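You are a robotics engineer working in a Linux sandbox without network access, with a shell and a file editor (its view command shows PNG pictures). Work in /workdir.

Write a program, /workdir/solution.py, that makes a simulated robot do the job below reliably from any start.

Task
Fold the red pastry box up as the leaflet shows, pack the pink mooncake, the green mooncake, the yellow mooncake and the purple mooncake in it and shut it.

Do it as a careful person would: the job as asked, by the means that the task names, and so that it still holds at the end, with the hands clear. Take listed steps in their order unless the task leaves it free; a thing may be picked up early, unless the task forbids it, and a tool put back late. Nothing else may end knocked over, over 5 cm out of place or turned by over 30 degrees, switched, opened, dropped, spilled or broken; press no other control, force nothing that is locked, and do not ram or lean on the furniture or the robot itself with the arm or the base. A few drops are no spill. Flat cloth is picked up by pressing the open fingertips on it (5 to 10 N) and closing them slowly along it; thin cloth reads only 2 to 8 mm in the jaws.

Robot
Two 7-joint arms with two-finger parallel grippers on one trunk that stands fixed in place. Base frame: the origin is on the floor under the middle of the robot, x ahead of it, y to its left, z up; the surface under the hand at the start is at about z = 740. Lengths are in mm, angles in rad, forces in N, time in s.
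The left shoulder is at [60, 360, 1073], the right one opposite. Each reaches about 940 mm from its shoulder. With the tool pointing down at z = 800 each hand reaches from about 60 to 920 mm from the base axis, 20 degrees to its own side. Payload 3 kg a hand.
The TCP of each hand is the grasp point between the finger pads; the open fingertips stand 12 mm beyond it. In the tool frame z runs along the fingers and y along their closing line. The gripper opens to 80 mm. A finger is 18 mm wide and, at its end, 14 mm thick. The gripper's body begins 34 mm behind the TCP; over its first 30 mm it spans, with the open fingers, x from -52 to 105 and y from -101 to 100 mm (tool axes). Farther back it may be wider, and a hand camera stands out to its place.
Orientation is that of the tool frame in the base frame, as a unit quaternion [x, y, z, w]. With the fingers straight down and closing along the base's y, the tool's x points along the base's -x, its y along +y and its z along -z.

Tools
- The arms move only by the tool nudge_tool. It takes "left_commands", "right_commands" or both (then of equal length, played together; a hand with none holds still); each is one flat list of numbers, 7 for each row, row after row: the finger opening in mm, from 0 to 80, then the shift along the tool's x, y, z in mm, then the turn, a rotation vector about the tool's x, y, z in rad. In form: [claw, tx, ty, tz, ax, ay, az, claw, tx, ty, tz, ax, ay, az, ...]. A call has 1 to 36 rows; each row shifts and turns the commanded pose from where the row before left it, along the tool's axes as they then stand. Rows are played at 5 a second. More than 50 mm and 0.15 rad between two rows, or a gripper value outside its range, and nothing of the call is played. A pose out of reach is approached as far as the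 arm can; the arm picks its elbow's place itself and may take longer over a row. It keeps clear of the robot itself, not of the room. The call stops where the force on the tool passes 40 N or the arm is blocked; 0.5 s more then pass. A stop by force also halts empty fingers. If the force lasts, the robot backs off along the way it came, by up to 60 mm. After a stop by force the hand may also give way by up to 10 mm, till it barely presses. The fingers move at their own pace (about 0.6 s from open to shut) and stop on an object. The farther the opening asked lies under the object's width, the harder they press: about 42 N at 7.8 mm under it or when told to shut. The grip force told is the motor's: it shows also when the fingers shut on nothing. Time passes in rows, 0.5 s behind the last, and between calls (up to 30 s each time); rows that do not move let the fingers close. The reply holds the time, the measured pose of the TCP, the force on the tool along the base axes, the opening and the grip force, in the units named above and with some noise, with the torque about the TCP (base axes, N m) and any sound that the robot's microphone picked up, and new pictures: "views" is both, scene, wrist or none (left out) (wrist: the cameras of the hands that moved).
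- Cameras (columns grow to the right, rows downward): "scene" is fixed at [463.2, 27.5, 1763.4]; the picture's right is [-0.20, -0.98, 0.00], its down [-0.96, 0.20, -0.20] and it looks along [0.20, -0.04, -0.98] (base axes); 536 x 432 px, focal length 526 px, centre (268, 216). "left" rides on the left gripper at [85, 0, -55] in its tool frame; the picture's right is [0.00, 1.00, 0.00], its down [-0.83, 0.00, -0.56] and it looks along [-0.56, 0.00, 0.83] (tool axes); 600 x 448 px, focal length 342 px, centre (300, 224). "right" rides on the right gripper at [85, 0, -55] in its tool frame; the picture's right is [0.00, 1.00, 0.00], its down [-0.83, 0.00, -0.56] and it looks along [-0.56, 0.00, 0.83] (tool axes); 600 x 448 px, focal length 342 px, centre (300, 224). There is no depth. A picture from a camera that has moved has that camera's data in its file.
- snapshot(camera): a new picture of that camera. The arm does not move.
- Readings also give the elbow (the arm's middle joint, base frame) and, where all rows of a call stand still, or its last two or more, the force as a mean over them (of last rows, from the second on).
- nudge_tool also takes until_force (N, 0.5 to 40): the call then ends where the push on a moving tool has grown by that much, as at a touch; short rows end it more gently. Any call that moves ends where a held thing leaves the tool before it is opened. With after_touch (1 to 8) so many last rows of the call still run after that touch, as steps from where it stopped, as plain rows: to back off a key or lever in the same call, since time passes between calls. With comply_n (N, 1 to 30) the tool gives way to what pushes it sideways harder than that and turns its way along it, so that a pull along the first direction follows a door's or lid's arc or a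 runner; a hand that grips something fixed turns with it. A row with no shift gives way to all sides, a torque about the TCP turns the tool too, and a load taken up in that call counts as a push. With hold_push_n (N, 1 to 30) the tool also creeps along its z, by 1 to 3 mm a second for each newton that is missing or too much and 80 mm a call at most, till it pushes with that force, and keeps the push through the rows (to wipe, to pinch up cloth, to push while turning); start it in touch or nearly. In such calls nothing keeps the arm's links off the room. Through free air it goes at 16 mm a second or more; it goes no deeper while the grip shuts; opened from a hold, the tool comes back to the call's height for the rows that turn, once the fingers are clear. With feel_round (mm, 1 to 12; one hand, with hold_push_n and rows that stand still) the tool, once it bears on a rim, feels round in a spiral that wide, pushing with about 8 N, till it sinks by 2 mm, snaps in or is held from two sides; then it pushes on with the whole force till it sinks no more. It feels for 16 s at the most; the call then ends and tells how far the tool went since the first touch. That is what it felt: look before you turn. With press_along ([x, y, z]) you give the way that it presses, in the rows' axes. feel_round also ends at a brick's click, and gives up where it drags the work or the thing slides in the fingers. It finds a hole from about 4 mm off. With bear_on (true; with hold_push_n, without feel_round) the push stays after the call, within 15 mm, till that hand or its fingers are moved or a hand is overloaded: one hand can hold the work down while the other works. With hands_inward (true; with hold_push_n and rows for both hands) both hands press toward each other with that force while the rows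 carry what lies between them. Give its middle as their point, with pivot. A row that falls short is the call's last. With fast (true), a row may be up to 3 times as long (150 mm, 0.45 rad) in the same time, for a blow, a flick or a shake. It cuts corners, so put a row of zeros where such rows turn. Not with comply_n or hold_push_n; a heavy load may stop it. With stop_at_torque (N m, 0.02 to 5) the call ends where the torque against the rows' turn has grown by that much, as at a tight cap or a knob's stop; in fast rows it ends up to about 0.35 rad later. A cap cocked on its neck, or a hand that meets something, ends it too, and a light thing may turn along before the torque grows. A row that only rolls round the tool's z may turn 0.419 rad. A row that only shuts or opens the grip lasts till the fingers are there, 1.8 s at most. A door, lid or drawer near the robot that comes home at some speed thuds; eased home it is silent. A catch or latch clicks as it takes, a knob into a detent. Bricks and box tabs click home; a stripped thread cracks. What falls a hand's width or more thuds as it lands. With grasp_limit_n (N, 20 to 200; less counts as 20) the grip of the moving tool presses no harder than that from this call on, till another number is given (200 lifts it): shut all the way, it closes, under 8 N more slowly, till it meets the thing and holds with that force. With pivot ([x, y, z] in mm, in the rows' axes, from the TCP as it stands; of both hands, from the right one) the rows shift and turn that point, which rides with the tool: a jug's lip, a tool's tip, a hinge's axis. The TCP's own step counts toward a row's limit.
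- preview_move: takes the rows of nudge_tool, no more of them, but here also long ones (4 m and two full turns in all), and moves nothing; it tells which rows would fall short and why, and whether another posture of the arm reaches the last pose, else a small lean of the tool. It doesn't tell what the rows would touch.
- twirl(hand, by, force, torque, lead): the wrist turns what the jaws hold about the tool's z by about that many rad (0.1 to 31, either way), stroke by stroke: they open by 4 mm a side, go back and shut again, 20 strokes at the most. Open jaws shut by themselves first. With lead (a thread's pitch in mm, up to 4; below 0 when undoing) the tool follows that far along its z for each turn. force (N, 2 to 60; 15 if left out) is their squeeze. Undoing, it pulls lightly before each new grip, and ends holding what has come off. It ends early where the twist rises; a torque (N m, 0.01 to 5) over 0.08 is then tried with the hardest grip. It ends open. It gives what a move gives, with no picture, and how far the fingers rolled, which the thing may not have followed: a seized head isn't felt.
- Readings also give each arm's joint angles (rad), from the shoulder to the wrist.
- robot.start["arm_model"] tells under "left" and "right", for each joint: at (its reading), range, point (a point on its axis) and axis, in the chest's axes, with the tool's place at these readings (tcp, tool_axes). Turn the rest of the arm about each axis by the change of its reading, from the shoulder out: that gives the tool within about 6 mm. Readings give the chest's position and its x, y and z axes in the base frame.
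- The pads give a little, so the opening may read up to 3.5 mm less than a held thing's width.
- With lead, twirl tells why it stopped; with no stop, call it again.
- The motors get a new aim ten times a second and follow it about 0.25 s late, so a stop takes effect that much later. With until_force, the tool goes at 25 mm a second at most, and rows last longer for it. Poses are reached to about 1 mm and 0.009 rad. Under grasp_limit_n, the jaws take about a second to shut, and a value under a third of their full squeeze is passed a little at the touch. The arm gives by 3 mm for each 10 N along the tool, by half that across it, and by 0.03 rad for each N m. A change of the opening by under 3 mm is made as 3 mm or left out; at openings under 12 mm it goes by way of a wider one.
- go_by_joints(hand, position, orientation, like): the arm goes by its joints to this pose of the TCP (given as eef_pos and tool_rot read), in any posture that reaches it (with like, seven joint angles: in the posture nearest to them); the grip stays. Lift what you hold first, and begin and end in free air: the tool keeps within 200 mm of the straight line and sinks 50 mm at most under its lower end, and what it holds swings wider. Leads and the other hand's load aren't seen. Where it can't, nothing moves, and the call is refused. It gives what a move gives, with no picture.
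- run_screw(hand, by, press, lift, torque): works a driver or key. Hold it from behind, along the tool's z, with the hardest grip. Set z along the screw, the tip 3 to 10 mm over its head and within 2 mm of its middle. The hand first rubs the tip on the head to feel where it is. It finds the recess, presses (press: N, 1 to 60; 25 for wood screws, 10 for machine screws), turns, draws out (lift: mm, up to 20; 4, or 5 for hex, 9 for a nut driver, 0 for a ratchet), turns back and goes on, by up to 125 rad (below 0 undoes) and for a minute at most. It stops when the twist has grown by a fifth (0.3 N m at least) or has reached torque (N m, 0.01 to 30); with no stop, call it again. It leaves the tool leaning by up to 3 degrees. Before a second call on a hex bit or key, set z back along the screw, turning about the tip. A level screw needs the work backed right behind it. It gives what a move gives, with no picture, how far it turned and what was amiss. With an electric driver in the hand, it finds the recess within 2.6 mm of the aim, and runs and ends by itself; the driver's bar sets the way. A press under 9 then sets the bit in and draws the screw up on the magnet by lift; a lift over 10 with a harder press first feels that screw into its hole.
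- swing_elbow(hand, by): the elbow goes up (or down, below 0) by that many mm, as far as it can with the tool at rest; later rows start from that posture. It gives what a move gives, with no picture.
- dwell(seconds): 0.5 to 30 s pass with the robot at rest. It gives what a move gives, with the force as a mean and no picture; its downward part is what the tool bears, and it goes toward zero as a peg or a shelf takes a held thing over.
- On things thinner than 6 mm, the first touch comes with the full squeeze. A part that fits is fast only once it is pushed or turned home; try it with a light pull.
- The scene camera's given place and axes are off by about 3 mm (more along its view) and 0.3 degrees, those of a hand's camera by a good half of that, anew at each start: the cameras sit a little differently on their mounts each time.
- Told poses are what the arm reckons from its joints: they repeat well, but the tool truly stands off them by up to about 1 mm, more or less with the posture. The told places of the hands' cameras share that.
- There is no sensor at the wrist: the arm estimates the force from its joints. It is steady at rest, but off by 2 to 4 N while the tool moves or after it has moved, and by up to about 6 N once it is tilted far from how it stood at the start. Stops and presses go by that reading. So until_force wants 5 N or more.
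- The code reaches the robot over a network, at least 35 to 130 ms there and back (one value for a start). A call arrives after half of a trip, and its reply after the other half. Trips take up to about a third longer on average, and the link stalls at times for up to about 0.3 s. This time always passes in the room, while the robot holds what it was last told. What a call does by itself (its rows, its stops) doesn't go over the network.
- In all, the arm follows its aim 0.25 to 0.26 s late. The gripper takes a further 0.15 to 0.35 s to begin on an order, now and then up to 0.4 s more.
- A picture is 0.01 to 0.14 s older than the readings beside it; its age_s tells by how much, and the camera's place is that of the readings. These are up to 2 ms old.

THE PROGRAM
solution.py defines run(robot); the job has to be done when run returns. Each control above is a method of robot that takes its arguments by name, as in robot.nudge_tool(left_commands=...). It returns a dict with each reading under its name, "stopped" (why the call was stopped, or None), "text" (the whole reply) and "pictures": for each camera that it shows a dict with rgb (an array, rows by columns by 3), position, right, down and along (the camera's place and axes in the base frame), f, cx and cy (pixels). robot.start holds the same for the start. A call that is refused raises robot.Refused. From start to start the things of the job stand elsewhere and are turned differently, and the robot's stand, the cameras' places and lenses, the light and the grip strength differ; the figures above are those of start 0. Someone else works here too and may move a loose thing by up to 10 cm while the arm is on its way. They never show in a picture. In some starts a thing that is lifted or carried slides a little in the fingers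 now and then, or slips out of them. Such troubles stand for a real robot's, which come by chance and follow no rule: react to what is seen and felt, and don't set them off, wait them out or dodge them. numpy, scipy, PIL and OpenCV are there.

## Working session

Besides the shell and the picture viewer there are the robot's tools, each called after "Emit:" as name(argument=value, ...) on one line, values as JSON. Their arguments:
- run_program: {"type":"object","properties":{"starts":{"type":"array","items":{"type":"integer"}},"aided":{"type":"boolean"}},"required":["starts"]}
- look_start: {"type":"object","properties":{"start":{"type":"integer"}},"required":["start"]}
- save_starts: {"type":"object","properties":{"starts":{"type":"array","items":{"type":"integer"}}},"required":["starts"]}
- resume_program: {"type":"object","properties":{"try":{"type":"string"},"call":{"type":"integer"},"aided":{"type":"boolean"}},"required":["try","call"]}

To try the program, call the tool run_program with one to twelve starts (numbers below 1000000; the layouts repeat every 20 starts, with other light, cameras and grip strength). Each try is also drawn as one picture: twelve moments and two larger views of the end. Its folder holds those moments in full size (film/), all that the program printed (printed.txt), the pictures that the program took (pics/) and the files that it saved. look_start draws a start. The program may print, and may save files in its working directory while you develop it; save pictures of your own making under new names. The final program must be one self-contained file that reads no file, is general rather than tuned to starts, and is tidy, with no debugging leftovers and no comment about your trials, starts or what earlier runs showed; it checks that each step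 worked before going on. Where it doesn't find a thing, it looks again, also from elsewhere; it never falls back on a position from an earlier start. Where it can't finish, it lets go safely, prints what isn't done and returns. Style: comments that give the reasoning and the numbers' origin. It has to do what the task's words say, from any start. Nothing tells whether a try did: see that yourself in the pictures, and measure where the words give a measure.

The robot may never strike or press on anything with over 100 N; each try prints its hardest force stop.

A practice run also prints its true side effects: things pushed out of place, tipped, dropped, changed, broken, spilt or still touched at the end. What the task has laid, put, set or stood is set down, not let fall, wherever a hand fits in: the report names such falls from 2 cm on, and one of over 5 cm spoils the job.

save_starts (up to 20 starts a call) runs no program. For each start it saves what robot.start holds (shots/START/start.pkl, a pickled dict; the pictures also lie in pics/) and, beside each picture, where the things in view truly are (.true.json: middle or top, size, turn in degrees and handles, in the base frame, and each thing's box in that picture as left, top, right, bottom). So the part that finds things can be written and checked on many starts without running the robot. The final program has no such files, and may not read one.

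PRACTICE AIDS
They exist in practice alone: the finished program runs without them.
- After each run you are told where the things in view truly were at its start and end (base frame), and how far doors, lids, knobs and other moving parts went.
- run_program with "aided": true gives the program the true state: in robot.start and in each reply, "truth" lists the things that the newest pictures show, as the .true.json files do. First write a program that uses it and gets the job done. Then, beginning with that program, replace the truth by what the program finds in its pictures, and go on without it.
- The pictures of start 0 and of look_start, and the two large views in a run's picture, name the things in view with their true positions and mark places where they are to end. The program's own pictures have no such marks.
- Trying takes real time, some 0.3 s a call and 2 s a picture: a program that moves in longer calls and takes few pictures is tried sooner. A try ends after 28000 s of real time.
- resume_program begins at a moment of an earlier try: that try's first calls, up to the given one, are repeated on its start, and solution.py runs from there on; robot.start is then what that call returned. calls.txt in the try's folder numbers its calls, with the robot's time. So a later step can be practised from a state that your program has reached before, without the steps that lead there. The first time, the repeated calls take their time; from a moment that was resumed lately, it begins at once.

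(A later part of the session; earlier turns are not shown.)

Emit:
run_program(starts=[141,142,144,145,147,148,149,159], aided=true)

```text
start 141: the program ran to its end; ended at 1013 s after 583 calls; force stops 0; side effects: none; picture: runs/099_start141/film.png
truly, at the start (base frame, mm): red pastry box middle [600.0, 194.0, 750.0], turned 180.0 degrees; pink mooncake middle [524.0, 447.0, 760.0], turned -27.0 degrees; red pastry box inside top [600.0, 192.0, 752.0], turned 180.0 degrees; green mooncake middle [560.0, -279.0, 760.0], turned 144.0 degrees; yellow mooncake middle [780.0, 358.0, 756.0], turned 86.0 degrees; purple mooncake middle [707.0, -256.0, 760.0], turned 60.0 degrees; red pastry box lid flap middle [600.0, -116.0, 750.0], turned to 0.0 degrees (shut 90.0, open 0.0); red pastry box right front ear middle [498.0, 301.0, 750.0], turned to -0.0 degrees (shut 90.0, open 0.0); red pastry box inner wall middle [601.0, 361.0, 750.0], turned to 0.0 degrees (shut 90.0, open 0.0); red pastry box wall top middle [601.0, 332.0, 750.0], turned to -0.0 degrees (shut 90.0, open 0.0); red pastry box front wall middle [601.0, 302.0, 750.0], turned to -0.0 degrees (shut 90.0, open 0.0); red pastry box lid middle [600.0, -18.0, 750.0], turned to 0.0 degrees (shut 90.0, open 0.0); red pastry box right lid wing middle [508.0, -21.0, 750.0], turned to 0.0 degrees (shut 90.0, open 0.0); red pastry box right side middle [497.0, 194.0, 750.0], turned to -0.0 degrees (shut 90.0, open 0.0); red pastry box left lid wing middle [693.0, -21.0, 750.0], turned to 0.0 degrees (shut 90.0, open 0.0); red pastry box left front ear middle [704.0, 301.0, 750.0], turned to -0.0 degrees (shut 90.0, open 0.0)
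truly, at the end (base frame, mm): red pastry box wall top middle [530.0, 279.0, 804.0], turned to 89.9 degrees (shut 90.0, open 0.0); red pastry box front wall middle [530.0, 282.0, 777.0], turned to 89.5 degrees (shut 90.0, open 0.0); red pastry box inner wall middle [530.0, 275.0, 777.0], turned to 89.4 degrees (shut 90.0, open 0.0); red pastry box lid flap middle [530.0, 271.0, 775.0], turned to 85.1 degrees (shut 90.0, open 0.0); red pastry box lid middle [530.0, 194.0, 800.0], turned to 94.7 degrees (shut 90.0, open 0.0); red pastry box right lid wing middle [458.0, 196.0, 780.0], turned to 90.6 degrees (shut 90.0, open 0.0); red pastry box right side middle [453.0, 200.0, 777.0], turned to 90.5 degrees (shut 90.0, open 0.0); red pastry box left lid wing middle [600.0, 196.0, 780.0], turned to 94.9 degrees (shut 90.0, open 0.0); red pastry box left side middle [606.0, 201.0, 777.0], turned to 91.3 degrees (shut 90.0, open 0.0); red pastry box back wall middle [530.0, 118.0, 777.0], turned to 87.8 degrees (shut 90.0, open 0.0); maple pastry board middle [601.0, 100.0, 744.0], turned -90.0 degrees
truly, parts that move: red pastry box lid flap turns from 90 (shut) to 0 (open) degrees: 0 at the start, -0.1 to 129.8 on the way, 85.1 at the end; red pastry box right front ear turns from 90 (shut) to 0 (open) degrees: -0 at the start, -55.8 to 141.9 on the way, 89.6 at the end; red pastry box inner wall turns from 90 (shut) to 0 (open) degrees: 0 at the start, 0 to 109.4 on the way, 89.4 at the end; red pastry box wall top turns from 90 (shut) to 0 (open) degrees: -0 at the start, -0 to 97.8 on the way, 89.9 at the end; red pastry box front wall turns from 90 (shut) to 0 (open) degrees: -0 at the start, -0.6 to 90.6 on the way, 89.5 at the end; red pastry box lid turns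 from 90 (shut) to 0 (open) degrees: 0 at the start, -6.3 to 94.7 on the way, 94.7 at the end; red pastry box right lid wing turns from 90 (shut) to 0 (open) degrees: 0 at the start, 0 to 163.9 on the way, 90.6 at the end; red pastry box right side turns from 90 (shut) to 0 (open) degrees: -0 at the start, -0 to 156.3 on the way, 90.5 at the end

start 142: the program ran to its end; ended at 900 s after 519 calls; force stops 0; side effects: none; picture: runs/099_start142/film.png
truly, at the start (base frame, mm): red pastry box middle [512.0, 59.0, 750.0], turned 179.0 degrees; pink mooncake middle [530.0, 360.0, 757.0], turned -153.0 degrees; red pastry box inside top [512.0, 58.0, 752.0], turned 179.0 degrees; green mooncake middle [433.0, -378.0, 760.0], turned -26.0 degrees; yellow mooncake middle [609.0, 360.0, 757.0], turned 136.0 degrees; purple mooncake middle [620.0, -272.0, 760.0], turned 111.0 degrees; red pastry box left lid wing middle [603.0, -156.0, 750.0], turned to 0.0 degrees (shut 90.0, open 0.0); red pastry box lid flap middle [510.0, -250.0, 750.0], turned to 0.0 degrees (shut 90.0, open 0.0); red pastry box lid middle [511.0, -152.0, 750.0], turned to 0.0 degrees (shut 90.0, open 0.0); red pastry box inner wall middle [514.0, 227.0, 750.0], turned to 0.0 degrees (shut 90.0, open 0.0); red pastry box left front ear middle [616.0, 166.0, 750.0], turned to -0.0 degrees (shut 90.0, open 0.0); red pastry box left back ear middle [614.0, -49.0, 750.0], turned to 0.0 degrees (shut 90.0, open 0.0); red pastry box wall top middle [514.0, 198.0, 750.0], turned to -0.0 degrees (shut 90.0, open 0.0); red pastry box front wall middle [513.0, 168.0, 750.0], turned to -0.0 degrees (shut 90.0, open 0.0); red pastry box back wall middle [511.0, -49.0, 750.0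], turned to -0.0 degrees (shut 90.0, open 0.0); maple pastry board middle [512.0, -34.0, 744.0], turned -91.0 degrees
truly, at the end (base frame, mm): red pastry box wall top middle [506.0, 137.0, 804.0], turned to 90.4 degrees (shut 90.0, open 0.0); red pastry box front wall middle [506.0, 141.0, 777.0], turned to 89.5 degrees (shut 90.0, open 0.0); red pastry box lid flap middle [506.0, 129.0, 778.0], turned to 86.2 degrees (shut 90.0, open 0.0); red pastry box inner wall middle [506.0, 134.0, 777.0], turned to 88.8 degrees (shut 90.0, open 0.0); red pastry box lid middle [505.0, 52.0, 802.0], turned to 93.5 degrees (shut 90.0, open 0.0); red pastry box right lid wing middle [433.0, 56.0, 781.0], turned to 90.2 degrees (shut 90.0, open 0.0); red pastry box right side middle [429.0, 60.0, 777.0], turned to 90.3 degrees (shut 90.0, open 0.0); red pastry box left lid wing middle [575.0, 54.0, 781.0], turned to 94.9 degrees (shut 90.0, open 0.0); red pastry box left side middle [581.0, 58.0, 777.0], turned to 91.4 degrees (shut 90.0, open 0.0); red pastry box back wall middle [504.0, -24.0, 777.0], turned to 87.7 degrees (shut 90.0, open 0.0); maple pastry board middle [512.0, -34.0, 744.0], turned -91.0 degrees; pastry box leaflet middle [825.0, -5.0, 873.0], turned -96.0 degrees
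truly, parts that move: red pastry box left lid wing turns from 90 (shut) to 0 (open) degrees: 0 at the start, 0 to 162.5 on the way, 94.9 at the end; red pastry box lid flap turns from 90 (shut) to 0 (open) degrees: 0 at the start, -0.1 to 129.7 on the way, 86.2 at the end; red pastry box lid turns from 90 (shut) to 0 (open) degrees: 0 at the start, -7 to 93.5 on the way, 93.5 at the end; red pastry box inner wall turns from 90 (shut) to 0 (open) degrees: 0 at the start, 0 to 110.1 on the way, 88.8 at the end; red pastry box left front ear turns from 90 (shut) to 0 (open) degrees: -0 at the start, -32.5 to 144.5 on the way, 89.6 at the end; red pastry box left back ear turns from 90 (shut) to 0 (open) degrees: 0 at the start, -32.9 to 160.3 on the way, 89.9 at the end; red pastry box wall top turns from 90 (shut) to 0 (open) degrees: -0 at the start, -0.1 to 97.6 on the way, 90.4 at the end; red pastry box front wall turns from 90 (shut) to 0 (open) degrees: -0 at the start, -0.1 to 90.7 on the way, 89.5 at the end

start 144: the program ran to its end; ended at 944 s after 543 calls; force stops 0; side effects: none; picture: runs/099_start144/film.png
truly, at the start (base frame, mm): red pastry box middle [607.0, 71.0, 750.0], turned -179.0 degrees; pink mooncake middle [585.0, 373.0, 756.0], turned 74.0 degrees; red pastry box inside top [607.0, 69.0, 752.0], turned -179.0 degrees; green mooncake middle [529.0, -367.0, 760.0], turned -157.0 degrees; yellow mooncake middle [723.0, 259.0, 760.0], turned -11.0 degrees; purple mooncake middle [735.0, -360.0, 760.0], turned -86.0 degrees; red pastry box right front ear middle [502.0, 176.0, 750.0], turned to -0.0 degrees (shut 90.0, open 0.0); red pastry box wall top middle [605.0, 209.0, 750.0], turned to -0.0 degrees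 (shut 90.0, open 0.0); red pastry box inner wall middle [604.0, 238.0, 750.0], turned to 0.0 degrees (shut 90.0, open 0.0); red pastry box front wall middle [605.0, 179.0, 750.0], turned to -0.0 degrees (shut 90.0, open 0.0); red pastry box right side middle [504.0, 69.0, 750.0], turned to -0.0 degrees (shut 90.0, open 0.0); red pastry box lid flap middle [612.0, -239.0, 750.0], turned to 0.0 degrees (shut 90.0, open 0.0); red pastry box lid middle [611.0, -140.0, 750.0], turned to 0.0 degrees (shut 90.0, open 0.0); red pastry box right lid wing middle [518.0, -145.0, 750.0], turned to 0.0 degrees (shut 90.0, open 0.0); red pastry box left lid wing middle [703.0, -142.0, 750.0], turned to 0.0 degrees (shut 90.0, open 0.0); red pastry box left front ear middle [708.0, 180.0, 750.0], turned to -0.0 degrees (shut 90.0, open 0.0)
truly, at the end (base frame, mm): red pastry box middle [565.0, 118.0, 750.0], turned -178.0 degrees; red pastry box wall top middle [562.0, 196.0, 804.0], turned to 89.1 degrees (shut 90.0, open 0.0); red pastry box front wall middle [561.0, 199.0, 777.0], turned to 89.5 degrees (shut 90.0, open 0.0); red pastry box inner wall middle [562.0, 192.0, 777.0], turned to 90.1 degrees (shut 90.0, open 0.0); red pastry box lid flap middle [562.0, 188.0, 776.0], turned to 85.8 degrees (shut 90.0, open 0.0); red pastry box lid middle [565.0, 111.0, 801.0], turned to 94.1 degrees (shut 90.0, open 0.0); red pastry box right lid wing middle [493.0, 110.0, 780.0], turned to 90.6 degrees (shut 90.0, open 0.0); red pastry box right side middle [489.0, 114.0, 777.0], turned to 90.1 degrees (shut 90.0, open 0.0); red pastry box left lid wing middle [634.0, 116.0, 780.0], turned to 97.9 degrees (shut 90.0, open 0.0); red pastry box left side middle [641.0, 121.0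, 777.0], turned to 91.4 degrees (shut 90.0, open 0.0); red pastry box back wall middle [569.0, 35.0, 777.0], turned to 88.0 degrees (shut 90.0, open 0.0); maple pastry board middle [609.0, -23.0, 744.0], turned -89.0 degrees; pastry box leaflet middle [910.0, 39.0, 873.0], turned -90.0 degrees
truly, parts that move: red pastry box right front ear turns from 90 (shut) to 0 (open) degrees: -0 at the start, -44.1 to 144.3 on the way, 89.6 at the end; red pastry box wall top turns from 90 (shut) to 0 (open) degrees: -0 at the start, -0 to 98 on the way, 89.1 at the end; red pastry box inner wall turns from 90 (shut) to 0 (open) degrees: 0 at the start, 0 to 110 on the way, 90.1 at the end; red pastry box front wall turns from 90 (shut) to 0 (open) degrees: -0 at the start, -1.6 to 90.6 on the way, 89.5 at the end; red pastry box right side turns from 90 (shut) to 0 (open) degrees: -0 at the start, -0 to 153 on the way, 90.1 at the end; red pastry box lid flap turns from 90 (shut) to 0 (open) degrees: 0 at the start, -0.1 to 128.4 on the way, 85.8 at the end; red pastry box lid turns from 90 (shut) to 0 (open) degrees: 0 at the start, -8.2 to 94.1 on the way, 94.1 at the end; red pastry box right lid wing turns from 90 (shut) to 0 (open) degrees: 0 at the start, 0 to 162.4 on the way, 90.6 at the end

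start 145: the program ran to its end; ended at 959 s after 554 calls; force stops 0; side effects: none; picture: runs/099_start145/film.png
truly, at the start (base frame, mm): red pastry box middle [562.0, 80.0, 750.0], turned -179.0 degrees; pink mooncake middle [520.0, 307.0, 760.0], turned -91.0 degrees; red pastry box inside top [562.0, 79.0, 752.0], turned -179.0 degrees; green mooncake middle [597.0, -290.0, 760.0], turned 36.0 degrees; yellow mooncake middle [818.0, 183.0, 751.0], turned -34.0 degrees; purple mooncake middle [698.0, -333.0, 760.0], turned 116.0 degrees; red pastry box inner wall middle [558.0, 248.0, 750.0], turned to 0.0 degrees (shut 90.0, open 0.0); red pastry box wall top middle [559.0, 218.0, 750.0], turned to -0.0 degrees (shut 90.0, open 0.0); red pastry box front wall middle [559.0, 188.0, 750.0], turned to -0.0 degrees (shut 90.0, open 0.0); red pastry box right front ear middle [456.0, 186.0, 750.0], turned to -0.0 degrees (shut 90.0, open 0.0); red pastry box lid flap middle [568.0, -229.0, 750.0], turned to 0.0 degrees (shut 90.0, open 0.0); red pastry box left front ear middle [662.0, 190.0, 750.0], turned to -0.0 degrees (shut 90.0, open 0.0); red pastry box lid middle [566.0, -131.0, 750.0], turned to 0.0 degrees (shut 90.0, open 0.0); red pastry box left lid wing middle [659.0, -132.0, 750.0], turned to 0.0 degrees (shut 90.0, open 0.0); red pastry box right lid wing middle [474.0, -136.0, 750.0], turned to 0.0 degrees (shut 90.0, open 0.0); red pastry box right side middle [459.0, 78.0, 750.0], turned to -0.0 degrees (shut 90.0, open 0.0)
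truly, at the end (base frame, mm): red pastry box wall top middle [549.0, 146.0, 804.0], turned to 89.7 degrees (shut 90.0, open 0.0); red pastry box front wall middle [549.0, 150.0, 777.0], turned to 89.5 degrees (shut 90.0, open 0.0); red pastry box inner wall middle [549.0, 143.0, 777.0], turned to 89.5 degrees (shut 90.0, open 0.0); red pastry box lid flap middle [549.0, 138.0, 777.0], turned to 85.9 degrees (shut 90.0, open 0.0); red pastry box lid middle [552.0, 61.0, 801.0], turned to 93.9 degrees (shut 90.0, open 0.0); red pastry box right lid wing middle [480.0, 61.0, 781.0], turned to 90.4 degrees (shut 90.0, open 0.0); red pastry box right side middle [475.0, 65.0, 777.0], turned to 90.4 degrees (shut 90.0, open 0.0); red pastry box left lid wing middle [621.0, 66.0, 781.0], turned to 96.8 degrees (shut 90.0, open 0.0); red pastry box left side middle [628.0, 70.0, 777.0], turned to 91.4 degrees (shut 90.0, open 0.0); red pastry box back wall middle [555.0, -15.0, 777.0], turned to 87.8 degrees (shut 90.0, open 0.0); maple pastry board middle [565.0, -14.0, 744.0], turned -89.0 degrees; pastry box leaflet middle [889.0, -101.0, 873.0], turned -101.0 degrees
truly, parts that move: red pastry box inner wall turns from 90 (shut) to 0 (open) degrees: 0 at the start, 0 to 110.4 on the way, 89.5 at the end; red pastry box wall top turns from 90 (shut) to 0 (open) degrees: -0 at the start, -0 to 97.6 on the way, 89.7 at the end; red pastry box front wall turns from 90 (shut) to 0 (open) degrees: -0 at the start, -1.7 to 90.6 on the way, 89.5 at the end; red pastry box right front ear turns from 90 (shut) to 0 (open) degrees: -0 at the start, -51.1 to 143.7 on the way, 89.6 at the end; red pastry box lid flap turns from 90 (shut) to 0 (open) degrees: 0 at the start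, -0.1 to 130.3 on the way, 85.9 at the end; red pastry box left front ear turns from 90 (shut) to 0 (open) degrees: -0 at the start, -15.6 to 142.7 on the way, 89.6 at the end; red pastry box lid turns from 90 (shut) to 0 (open) degrees: 0 at the start, -7.5 to 93.9 on the way, 93.9 at the end; red pastry box left lid wing turns from 90 (shut) to 0 (open) degrees: 0 at the start, 0 to 165.7 on the way, 96.8 at the end

start 147: the program ran to its end; ended at 967 s after 560 calls; force stops 0; side effects: none; picture: runs/099_start147/film.png
truly, at the start (base frame, mm): red pastry box middle [615.0, 104.0, 750.0], turned 179.0 degrees; pink mooncake middle [531.0, 357.0, 760.0], turned 143.0 degrees; red pastry box inside top [615.0, 103.0, 752.0], turned 179.0 degrees; green mooncake middle [645.0, -369.0, 760.0], turned -159.0 degrees; yellow mooncake middle [672.0, 368.0, 760.0], turned -30.0 degrees; purple mooncake middle [753.0, -222.0, 760.0], turned 84.0 degrees; red pastry box lid flap middle [609.0, -205.0, 750.0], turned to 0.0 degrees (shut 90.0, open 0.0); red pastry box right lid wing middle [518.0, -108.0, 750.0], turned to 0.0 degrees (shut 90.0, open 0.0); red pastry box lid middle [611.0, -107.0, 750.0], turned to 0.0 degrees (shut 90.0, open 0.0); red pastry box left lid wing middle [703.0, -112.0, 750.0], turned to 0.0 degrees (shut 90.0, open 0.0); red pastry box inner wall middle [618.0, 272.0, 750.0], turned to 0.0 degrees (shut 90.0, open 0.0); red pastry box wall top middle [617.0, 242.0, 750.0], turned to -0.0 degrees (shut 90.0, open 0.0); red pastry box right front ear middle [514.0, 214.0, 750.0], turned to -0.0 degrees (shut 90.0, open 0.0); red pastry box back wall middle [613.0, -4.0, 750.0], turned to -0.0 degrees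 (shut 90.0, open 0.0); red pastry box right back ear middle [510.0, -1.0, 750.0], turned to 0.0 degrees (shut 90.0, open 0.0); red pastry box front wall middle [617.0, 213.0, 750.0], turned to -0.0 degrees (shut 90.0, open 0.0)
truly, at the end (base frame, mm): red pastry box middle [574.0, 121.0, 750.0], turned 179.0 degrees; red pastry box wall top middle [574.0, 200.0, 804.0], turned to 90.1 degrees (shut 90.0, open 0.0); red pastry box front wall middle [574.0, 203.0, 777.0], turned to 89.5 degrees (shut 90.0, open 0.0); red pastry box inner wall middle [574.0, 196.0, 777.0], turned to 89.1 degrees (shut 90.0, open 0.0); red pastry box lid flap middle [574.0, 192.0, 777.0], turned to 85.8 degrees (shut 90.0, open 0.0); red pastry box lid middle [574.0, 114.0, 801.0], turned to 94.0 degrees (shut 90.0, open 0.0); red pastry box right lid wing middle [502.0, 118.0, 781.0], turned to 90.1 degrees (shut 90.0, open 0.0); red pastry box right side middle [497.0, 122.0, 777.0], turned to 90.1 degrees (shut 90.0, open 0.0); red pastry box left lid wing middle [643.0, 116.0, 781.0], turned to 96.1 degrees (shut 90.0, open 0.0); red pastry box left side middle [650.0, 121.0, 777.0], turned to 91.4 degrees (shut 90.0, open 0.0); red pastry box back wall middle [573.0, 39.0, 777.0], turned to 87.8 degrees (shut 90.0, open 0.0); maple pastry board middle [613.0, 10.0, 744.0], turned -91.0 degrees; pastry box leaflet middle [924.0, -38.0, 873.0], turned -98.0 degrees
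truly, parts that move: red pastry box lid flap turns from 90 (shut) to 0 (open) degrees: 0 at the start, -0.1 to 128.9 on the way, 85.8 at the end; red pastry box right lid wing turns from 90 (shut) to 0 (open) degrees: 0 at the start, 0 to 163 on the way, 90.1 at the end; red pastry box lid turns from 90 (shut) to 0 (open) degrees: 0 at the start, -8.1 to 94 on the way, 94 at the end; red pastry box left lid wing turns from 90 (shut) to 0 (open) degrees: 0 at the start, 0 to 164.3 on the way, 96.1 at the end; red pastry box inner wall turns from 90 (shut) to 0 (open) degrees: 0 at the start, 0 to 110 on the way, 89.1 at the end; red pastry box wall top turns from 90 (shut) to 0 (open) degrees: -0 at the start, -0.1 to 98 on the way, 90.1 at the end; red pastry box right front ear turns from 90 (shut) to 0 (open) degrees: -0 at the start, -46.5 to 144.2 on the way, 89.6 at the end; red pastry box back wall turns from 90 (shut) to 0 (open) degrees: -0 at the start, -1.5 to 90.6 on the way, 87.8 at the end

start 148: the program ran to its end; ended at 990 s after 577 calls; force stops 0; side effects: none; picture: runs/099_start148/film.png
truly, at the start (base frame, mm): red pastry box middle [600.0, 194.0, 750.0], turned 180.0 degrees; pink mooncake middle [533.0, 462.0, 760.0], turned 48.0 degrees; red pastry box inside top [600.0, 192.0, 752.0], turned 180.0 degrees; green mooncake middle [529.0, -209.0, 760.0], turned -76.0 degrees; yellow mooncake middle [767.0, 422.0, 758.0], turned 95.0 degrees; purple mooncake middle [778.0, -201.0, 756.0], turned -165.0 degrees; red pastry box right front ear middle [497.0, 301.0, 750.0], turned to -0.0 degrees (shut 90.0, open 0.0); red pastry box right side middle [497.0, 194.0, 750.0], turned to -0.0 degrees (shut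 90.0, open 0.0); red pastry box wall top middle [600.0, 332.0, 750.0], turned to 0.0 degrees (shut 90.0, open 0.0); red pastry box front wall middle [600.0, 302.0, 750.0], turned to -0.0 degrees (shut 90.0, open 0.0); red pastry box inner wall middle [600.0, 361.0, 750.0], turned to 0.0 degrees (shut 90.0, open 0.0); red pastry box lid flap middle [600.0, -116.0, 750.0], turned to 0.0 degrees (shut 90.0, open 0.0); red pastry box left lid wing middle [692.0, -21.0, 750.0], turned to 0.0 degrees (shut 90.0, open 0.0); red pastry box lid middle [600.0, -18.0, 750.0], turned to 0.0 degrees (shut 90.0, open 0.0); red pastry box right back ear middle [497.0, 86.0, 750.0], turned to 0.0 degrees (shut 90.0, open 0.0); red pastry box left front ear middle [703.0, 301.0, 750.0], turned to -0.0 degrees (shut 90.0, open 0.0)
truly, at the end (base frame, mm): red pastry box middle [578.0, 159.0, 750.0], turned -179.0 degrees; red pastry box wall top middle [577.0, 237.0, 804.0], turned to 89.9 degrees (shut 90.0, open 0.0); red pastry box front wall middle [577.0, 241.0, 777.0], turned to 89.5 degrees (shut 90.0, open 0.0); red pastry box inner wall middle [577.0, 233.0, 777.0], turned to 89.3 degrees (shut 90.0, open 0.0); red pastry box lid flap middle [577.0, 229.0, 776.0], turned to 85.5 degrees (shut 90.0, open 0.0); red pastry box lid middle [578.0, 152.0, 801.0], turned to 94.3 degrees (shut 90.0, open 0.0); red pastry box right lid wing middle [506.0, 154.0, 780.0], turned to 90.1 degrees (shut 90.0, open 0.0); red pastry box right side middle [502.0, 158.0, 777.0], turned to 90.2 degrees (shut 90.0, open 0.0); red pastry box left lid wing middle [648.0, 155.0, 780.0], turned to 96.6 degrees (shut 90.0, open 0.0); red pastry box left side middle [654.0, 160.0, 777.0], turned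 to 91.4 degrees (shut 90.0, open 0.0); red pastry box back wall middle [579.0, 76.0, 777.0], turned to 87.8 degrees (shut 90.0, open 0.0); maple pastry board middle [601.0, 99.0, 744.0], turned -90.0 degrees; pastry box leaflet middle [924.0, 110.0, 873.0], turned -91.0 degrees
truly, parts that move: red pastry box right front ear turns from 90 (shut) to 0 (open) degrees: -0 at the start, -52 to 143.9 on the way, 89.6 at the end; red pastry box right side turns from 90 (shut) to 0 (open) degrees: -0 at the start, -0 to 155.3 on the way, 90.2 at the end; red pastry box wall top turns from 90 (shut) to 0 (open) degrees: 0 at the start, -0.1 to 97.5 on the way, 89.9 at the end; red pastry box front wall turns from 90 (shut) to 0 (open) degrees: -0 at the start, -1.5 to 90.7 on the way, 89.5 at the end; red pastry box inner wall turns from 90 (shut) to 0 (open) degrees: 0 at the start, 0 to 110.7 on the way, 89.3 at the end; red pastry box lid flap turns from 90 (shut) to 0 (open) degrees: 0 at the start, -0.1 to 128.2 on the way, 85.5 at the end; red pastry box left lid wing turns from 90 (shut) to 0 (open) degrees: 0 at the start, 0 to 164.8 on the way, 96.6 at the end; red pastry box lid turns from 90 (shut) to 0 (open) degrees: 0 at the start, -5 to 94.3 on the way, 94.3 at the end

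start 149: the program ran to its end; ended at 788 s after 434 calls; force stops 0; side effects: mooncake green is still touched; picture: runs/099_start149/film.png
truly, at the start (base frame, mm): red pastry box middle [562.0, 203.0, 750.0], turned -179.0 degrees; pink mooncake middle [457.0, 459.0, 760.0], turned 132.0 degrees; red pastry box inside top [562.0, 201.0, 752.0], turned -179.0 degrees; green mooncake middle [543.0, -248.0, 760.0], turned -122.0 degrees; yellow mooncake middle [664.0, 446.0, 760.0], turned -27.0 degrees; purple mooncake middle [618.0, -170.0, 760.0], turned -161.0 degrees; red pastry box lid flap middle [565.0, -106.0, 750.0], turned to 0.0 degrees (shut 90.0, open 0.0); red pastry box lid middle [564.0, -8.0, 750.0], turned to 0.0 degrees (shut 90.0, open 0.0); red pastry box right lid wing middle [471.0, -12.0, 750.0], turned to 0.0 degrees (shut 90.0, open 0.0); red pastry box left lid wing middle [656.0, -11.0, 750.0], turned to 0.0 degrees (shut 90.0, open 0.0); red pastry box back wall middle [563.0, 95.0, 750.0], turned to -0.0 degrees (shut 90.0, open 0.0); red pastry box right front ear middle [458.0, 310.0, 750.0], turned to -0.0 degrees (shut 90.0, open 0.0); red pastry box right back ear middle [460.0, 95.0, 750.0], turned to 0.0 degrees (shut 90.0, open 0.0); maple pastry board middle [563.0, 109.0, 744.0], turned -89.0 degrees; red pastry box right side middle [459.0, 202.0, 750.0], turned to -0.0 degrees (shut 90.0, open 0.0); red pastry box left back ear middle [666.0, 97.0, 750.0], turned to 0.0 degrees (shut 90.0, open 0.0)
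truly, at the end (base frame, mm): red pastry box middle [488.0, 220.0, 750.0], turned -180.0 degrees; pink mooncake middle [516.0, 245.0, 763.0], turned 117.0 degrees; red pastry box inside top [488.0, 219.0, 752.0], turned -180.0 degrees; green mooncake middle [517.0, 190.0, 879.0], turned -47.0 degrees; yellow mooncake middle [665.0, 446.0, 760.0], turned -27.0 degrees; red pastry box left back ear middle [535.0, 144.0, 776.0], turned to 93.1 degrees (shut 90.0, open 0.0); red pastry box left side middle [564.0, 221.0, 777.0], turned to 91.4 degrees (shut 90.0, open 0.0); red pastry box wall top middle [488.0, 299.0, 804.0], turned to 89.6 degrees (shut 90.0, open 0.0); red pastry box right back ear middle [441.0, 144.0, 777.0], turned to 94.5 degrees (shut 90.0, open 0.0); red pastry box inner wall middle [488.0, 295.0, 777.0], turned to 89.6 degrees (shut 90.0, open 0.0); red pastry box right side middle [412.0, 220.0, 777.0], turned to 90.4 degrees (shut 90.0, open 0.0); red pastry box front wall middle [488.0, 302.0, 777.0], turned to 89.5 degrees (shut 90.0, open 0.0); red pastry box back wall middle [488.0, 112.0, 750.0], turned to 0.0 degrees (shut 90.0, open 0.0); maple pastry board middle [563.0, 109.0, 744.0], turned -89.0 degrees; red pastry box left lid wing middle [559.0, 6.0, 771.0], turned to 96.3 degrees (shut 90.0, open 0.0); red pastry box lid middle [489.0, 9.0, 750.0], turned to -0.0 degrees (shut 90.0, open 0.0)
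truly, parts that move: red pastry box lid flap turns from 90 (shut) to 0 (open) degrees: 0 at the start, -0.1 to 130.9 on the way, 74.1 at the end; red pastry box lid turns from 90 (shut) to 0 (open) degrees: 0 at the start, -1.9 to 0.3 on the way, -0 at the end; red pastry box right lid wing turns from 90 (shut) to 0 (open) degrees: 0 at the start, 0 to 163.5 on the way, 95.8 at the end; red pastry box left lid wing turns from 90 (shut) to 0 (open) degrees: 0 at the start, 0 to 164.2 on the way, 96.3 at the end; red pastry box back wall turns from 90 (shut) to 0 (open) degrees: -0 at the start, -1.1 to 1.1 on the way, 0 at the end; red pastry box right front ear turns from 90 (shut) to 0 (open) degrees: -0 at the start, -61.7 to 145 on the way, 89.6 at the end; red pastry box right back ear turns from 90 (shut) to 0 (open) degrees: 0 at the start, -62 to 162.2 on the way, 94.5 at the end; red pastry box right side turns from 90 (shut) to 0 (open) degrees: -0 at the start, -0 to 158.1 on the way, 90.4 at the end
packing the green mooncake: the box is not to be seen
packing the green mooncake: the box is not to be seen
packing the green mooncake: the box is not to be seen
packing the green mooncake: the box is not to be seen

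start 159: the program ran to its end; ended at 1044 s after 596 calls; force stops 0; side effects: none; picture: runs/099_start159/film.png
truly, at the start (base frame, mm): red pastry box middle [548.0, 89.0, 750.0], turned 25.0 degrees; pink mooncake middle [488.0, 483.0, 760.0], turned -124.0 degrees; red pastry box inside top [548.0, 91.0, 752.0], turned 25.0 degrees; green mooncake middle [464.0, -190.0, 760.0], turned 136.0 degrees; yellow mooncake middle [685.0, 254.0, 760.0], turned -88.0 degrees; purple mooncake middle [676.0, -165.0, 760.0], turned -101.0 degrees; red pastry box right lid wing middle [543.0, 323.0, 750.0], turned to 0.0 degrees (shut 90.0, open 0.0); red pastry box right back ear middle [597.0, 230.0, 750.0], turned to 0.0 degrees (shut 90.0, open 0.0); red pastry box lid middle [460.0, 281.0, 750.0], turned to -0.0 degrees (shut 90.0, open 0.0); red pastry box back wall middle [503.0, 187.0, 750.0], turned to -0.0 degrees (shut 90.0, open 0.0); red pastry box lid flap middle [419.0, 370.0, 750.0], turned to 0.0 degrees (shut 90.0, open 0.0); red pastry box left lid wing middle [375.0, 245.0, 750.0], turned to 0.0 degrees (shut 90.0, open 0.0); red pastry box left front ear middle [500.0, -52.0, 750.0], turned to -0.0 degrees (shut 90.0, open 0.0); red pastry box right side middle [642.0, 132.0, 750.0], turned to -0.0 degrees (shut 90.0, open 0.0); maple pastry board middle [531.0, 104.0, 744.0], turned -89.0 degrees; red pastry box left back ear middle [410.0, 144.0, 750.0], turned to 0.0 degrees (shut 90.0, open 0.0)
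truly, at the end (base frame, mm): red pastry box middle [470.0, -45.0, 750.0], turned 0.0 degrees; red pastry box inside top [470.0, -43.0, 752.0], turned 0.0 degrees; red pastry box wall top middle [470.0, -123.0, 804.0], turned to 89.0 degrees (shut 90.0, open 0.0); red pastry box front wall middle [470.0, -127.0, 777.0], turned to 89.5 degrees (shut 90.0, open 0.0); red pastry box inner wall middle [470.0, -119.0, 777.0], turned to 90.2 degrees (shut 90.0, open 0.0); red pastry box lid flap middle [470.0, -115.0, 775.0], turned to 85.2 degrees (shut 90.0, open 0.0); red pastry box lid middle [470.0, -38.0, 800.0], turned to 94.6 degrees (shut 90.0, open 0.0); red pastry box left lid wing middle [398.0, -41.0, 780.0], turned to 90.5 degrees (shut 90.0, open 0.0); red pastry box left side middle [393.0, -45.0, 777.0], turned to 90.0 degrees (shut 90.0, open 0.0); red pastry box right lid wing middle [540.0, -40.0, 780.0], turned to 94.1 degrees (shut 90.0, open 0.0); red pastry box right side middle [546.0, -44.0, 777.0], turned to 90.2 degrees (shut 90.0, open 0.0); red pastry box back wall middle [470.0, 38.0, 777.0], turned to 87.8 degrees (shut 90.0, open 0.0); maple pastry board middle [531.0, 105.0, 744.0], turned -89.0 degrees
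truly, parts that move: red pastry box right lid wing turns from 90 (shut) to 0 (open) degrees: 0 at the start, 0 to 161.2 on the way, 94.1 at the end; red pastry box right back ear turns from 90 (shut) to 0 (open) degrees: 0 at the start, -29.7 to 161.3 on the way, 89.5 at the end; red pastry box lid turns from 90 (shut) to 0 (open) degrees: -0 at the start, -5.3 to 94.6 on the way, 94.6 at the end; red pastry box back wall turns from 90 (shut) to 0 (open) degrees: -0 at the start, -2.7 to 90.6 on the way, 87.8 at the end; red pastry box lid flap turns from 90 (shut) to 0 (open) degrees: 0 at the start, -0.1 to 126.9 on the way, 85.2 at the end; red pastry box left lid wing turns from 90 (shut) to 0 (open) degrees: 0 at the start, 0 to 158.7 on the way, 90.5 at the end; red pastry box left front ear turns from 90 (shut) to 0 (open) degrees: -0 at the start, -58.6 to 143.2 on the way, 89.6 at the end; red pastry box right side turns from 90 (shut) to 0 (open) degrees: -0 at the start, -0 to 149 on the way, 90.2 at the end
```

```bash
cd /workdir && G="PRINT|STOP|FAIL|DONE|UNTWIST|SHORT" W=260 ./lg 8 | sed 's/; the commanded.*//; s/\(pi\|gr\|ye\|pu\)=[^ ]*//g' | cut -c1-220
```

```text
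/workdir/runs/099_start141/
73 ears:1141 t149 l e8,-25,1 F0,0,-1 w3.6/0.8 stopped in row 5 (left hand)=the held thing left the tool
109 ears:1141 t234 r e6,22,1 F1,0,-2 w3.7/0.4 stopped in row 5 (right hand)=the held thing left the tool
DONE
/workdir/runs/099_start142/
DONE
/workdir/runs/099_start144/
87 ears:1139 t185 l e-21,78,0 F-1,2,-1 w3.2/1.0 stopped in row 6 (left hand)=the held thing left the tool
DONE
/workdir/runs/099_start145/
242 untwist<side_views:670 t504 UNTWIST left 0.2 -0.3 0.2 2.5 0.1 0.9 0.4 | 
DONE
/workdir/runs/099_start147/
105 ears:1141 t229 r e11,29,1 F0,1,-2 w3.6/0.9 stopped in row 4 (right hand)=the held thing left the tool
490 grip_softly<pick:1408 t845 r e0,0,-1 F-1,1,0 w46.0/1.9 stopped in row 1 (right hand)=the held thing left the tool
DONE
/workdir/runs/099_start148/
DONE
/workdir/runs/099_start149/
PRINT packing the green mooncake: the box is not to be seen
PRINT packing the green mooncake: the box is not to be seen
PRINT packing the green mooncake: the box is not to be seen
PRINT packing the green mooncake: the box is not to be seen
FAILED packing the green mooncake
packing the green mooncake: the box is not to be seen
packing the green mooncake: the box is not to be seen
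packing the green mooncake: the box is not to be seen
packing the green mooncake: the box is not to be seen
/workdir/runs/099_start159/
159 front_wall:1194 t344 r e-1,-1,0 F-1,1,0 stopped in row 9 (right hand)=the held thing left the tool
DONE
```

```bash
cd /workdir && W=150 ./st 099_start149 12 80 | grep -v grip_softly | sed 's/\(pi\|ye\|pu\)=[^ ]*//g' | head -24; ls runs/099_start149/v4*.pkl | tail -9; cat ov.py | head -30
```

```text
/workdir/runs/099_start149
STEP 12 packing the green mooncake call 354
355 travel<side_views:655 t696 l e0,0,0 F1,2,-1 r e0,0,0 F-1,0,1 | 
FIT moved 1.3 err 0.2,-0.3,0.1 
358 travel<pick:655 t700 l e0,-1,0 F0,0,-1 | 
359 travel<pick:655 t703 r e0,1,-1 F-2,0,0 | 
361 travel<pick:655 t705 r e1,0,0 F0,1,0 | 
363 pick<pack:1391 t708 r e-1,1,0 F-1,0,1 | 
378 dwell<steady_squeeze:581 t725 | 
379 dwell<steady_squeeze:581 t726 | 
380 dwell<steady_squeeze:581 t727 | 
383 dwell<steady_squeeze:581 t730 | 
384 dwell<steady_squeeze:581 t732 | 
385 dwell<steady_squeeze:581 t733 | 
388 dwell<steady_squeeze:581 t736 | 
389 dwell<steady_squeeze:581 t737 | 
390 dwell<steady_squeeze:581 t738 | 
393 dwell<steady_squeeze:581 t742 | 
394 dwell<steady_squeeze:581 t743 | 
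395 dwell<steady_squeeze:581 t744 | 
397 dwell<steady_squeeze:581 t746 | 
398 dwell<steady_squeeze:581 t748 | 
399 dwell<steady_squeeze:581 t749 | 
400 pick<pack:1395 t750 r e-1,1,-1 F1,-1,0 w44.9/5.0 | gr=542,-247,823,t0
runs/099_start149/v403.pkl
runs/099_start149/v404.pkl
runs/099_start149/v411.pkl
runs/099_start149/v412.pkl
runs/099_start149/v419.pkl
runs/099_start149/v420.pkl
runs/099_start149/v427.pkl
runs/099_start149/v428.pkl
runs/099_start149/v434.pkl
# overlay: ov.py run n1 n2 ... (call numbers of snapshots); draws the model as fitted next
import sys,glob,pickle,cv2,numpy as np
exec(open('/workdir/box.py').read())
def state(d,n):
    fs=sorted(glob.glob(d+'/s[0-9]*.pkl')); f=[f for f in fs if int(f[-7:-4])>=n] or fs[-1:]
    return pickle.load(open(f[0],'rb'))
def getview(d,n,S=None):
    S=S or state(d,n); V=pickle.load(open(f'{d}/v{n:03d}.pkl','rb')); return View(V['cam'],V['pic'],S['mounts'][V['cam']].copy()),V,S
def draw(view,V,box,tag,k=1.0):
    im=cv2.resize(np.ascontiguousarray(V['pic']['rgb'][...,::-1]),None,fx=2,fy=2,interpolation=cv2.INTER_CUBIC)
    if box is not None:
        e,s,nm,px=outline_points(view,box)
        off=card_edges(view,px,nm,3) if len(px) else []
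        for p,o in zip(px,off): cv2.circle(im,tuple(np.int32(p*2+.5)),2,(0,255,0) if abs(o)<1.5 else (255,0,0),-1)
    if V['cam']!='scene': im=im[::-1,::-1].copy()
    im=cv2.resize(im,(int(600*k),int(448*k)),interpolation=cv2.INTER_AREA); cv2.putText(im,tag,(5,18),0,.6,(255,255,0),2); return im
if __name__=='__main__':
    import os
    d=sorted(glob.glob(f'/workdir/runs/{sys.argv[1]}*'))[-1]; ims=[]; k=float(os.environ.get('K',.9)); cols=int(os.environ.get('C',2))
    for n in map(int,sys.argv[2:]):
        view,V,S=getview(d,n); ims.append(draw(view,V,None if os.environ.get('RAW') else Box(*S['place'],S['angles']),f"{n} {V['cam']}",k))
    cols=min(cols,len(ims))
    while len(ims)%cols: ims.append(ims[0]*0)
    cv2.imwrite('/workdir/v/a.png',np.vstack([np.hstack(ims[i:i+cols]) for i in range(0,len(ims),cols)]))
```

```bash
cd /workdir && python3 ov.py 099_start149 403 404; tail -22 runs/099_start149/log.txt | cut -c1-150 | head -22
```

```text
416 withdraw<let_go:710 t770 r e0,-1,0 F0,0,-2 w44.9/4.4 | gr=517,190,879,t0
417 withdraw<let_go:711 t770 r e0,0,0 F0,0,-1 w44.9/4.6 | 
418 travel<pack:655 t772 r e0,1,-1 F0,-1,-1 w44.9/5.1 | gr=517,191,823,t0
419 check_held<pack:1426 t0 right | 
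420 pack:1461 t0 scene | 
PRINT packing the green mooncake: the box is not to be seen
421 withdraw<let_go:708 t774 r e0,0,0 F0,-1,-1 w44.9/4.7 | 
422 withdraw<let_go:710 t776 r e0,1,0 F2,-1,-3 w44.9/4.9 | gr=517,191,878,t0
423 withdraw<let_go:711 t777 r e1,1,1 F2,-1,-2 w44.9/5.0 | 
424 withdraw<let_go:708 t779 l e0,-1,0 F1,0,-1 | 
425 withdraw<let_go:711 t779 l e0,-1,0 F1,0,-1 | 
426 travel<pack:655 t781 r e0,0,0 F0,0,1 w44.9/4.8 | gr=517,191,824,t0
427 check_held<pack:1426 t0 right | 
428 pack:1461 t0 scene | 
PRINT packing the green mooncake: the box is not to be seen
429 withdraw<let_go:708 t783 l e0,-1,0 F1,0,-1 | 
430 withdraw<let_go:711 t784 l e0,-1,0 F1,0,-1 | 
431 withdraw<let_go:708 t786 r e0,1,0 F0,0,1 w44.9/4.6 | 
432 withdraw<let_go:710 t788 r e0,0,0 F1,-2,1 w44.9/4.7 | gr=517,190,879,t0
433 withdraw<let_go:711 t788 r e-1,0,0 F1,-1,0 w44.9/5.2 | 
FAILED packing the green mooncake
434  t0 scene | 
```

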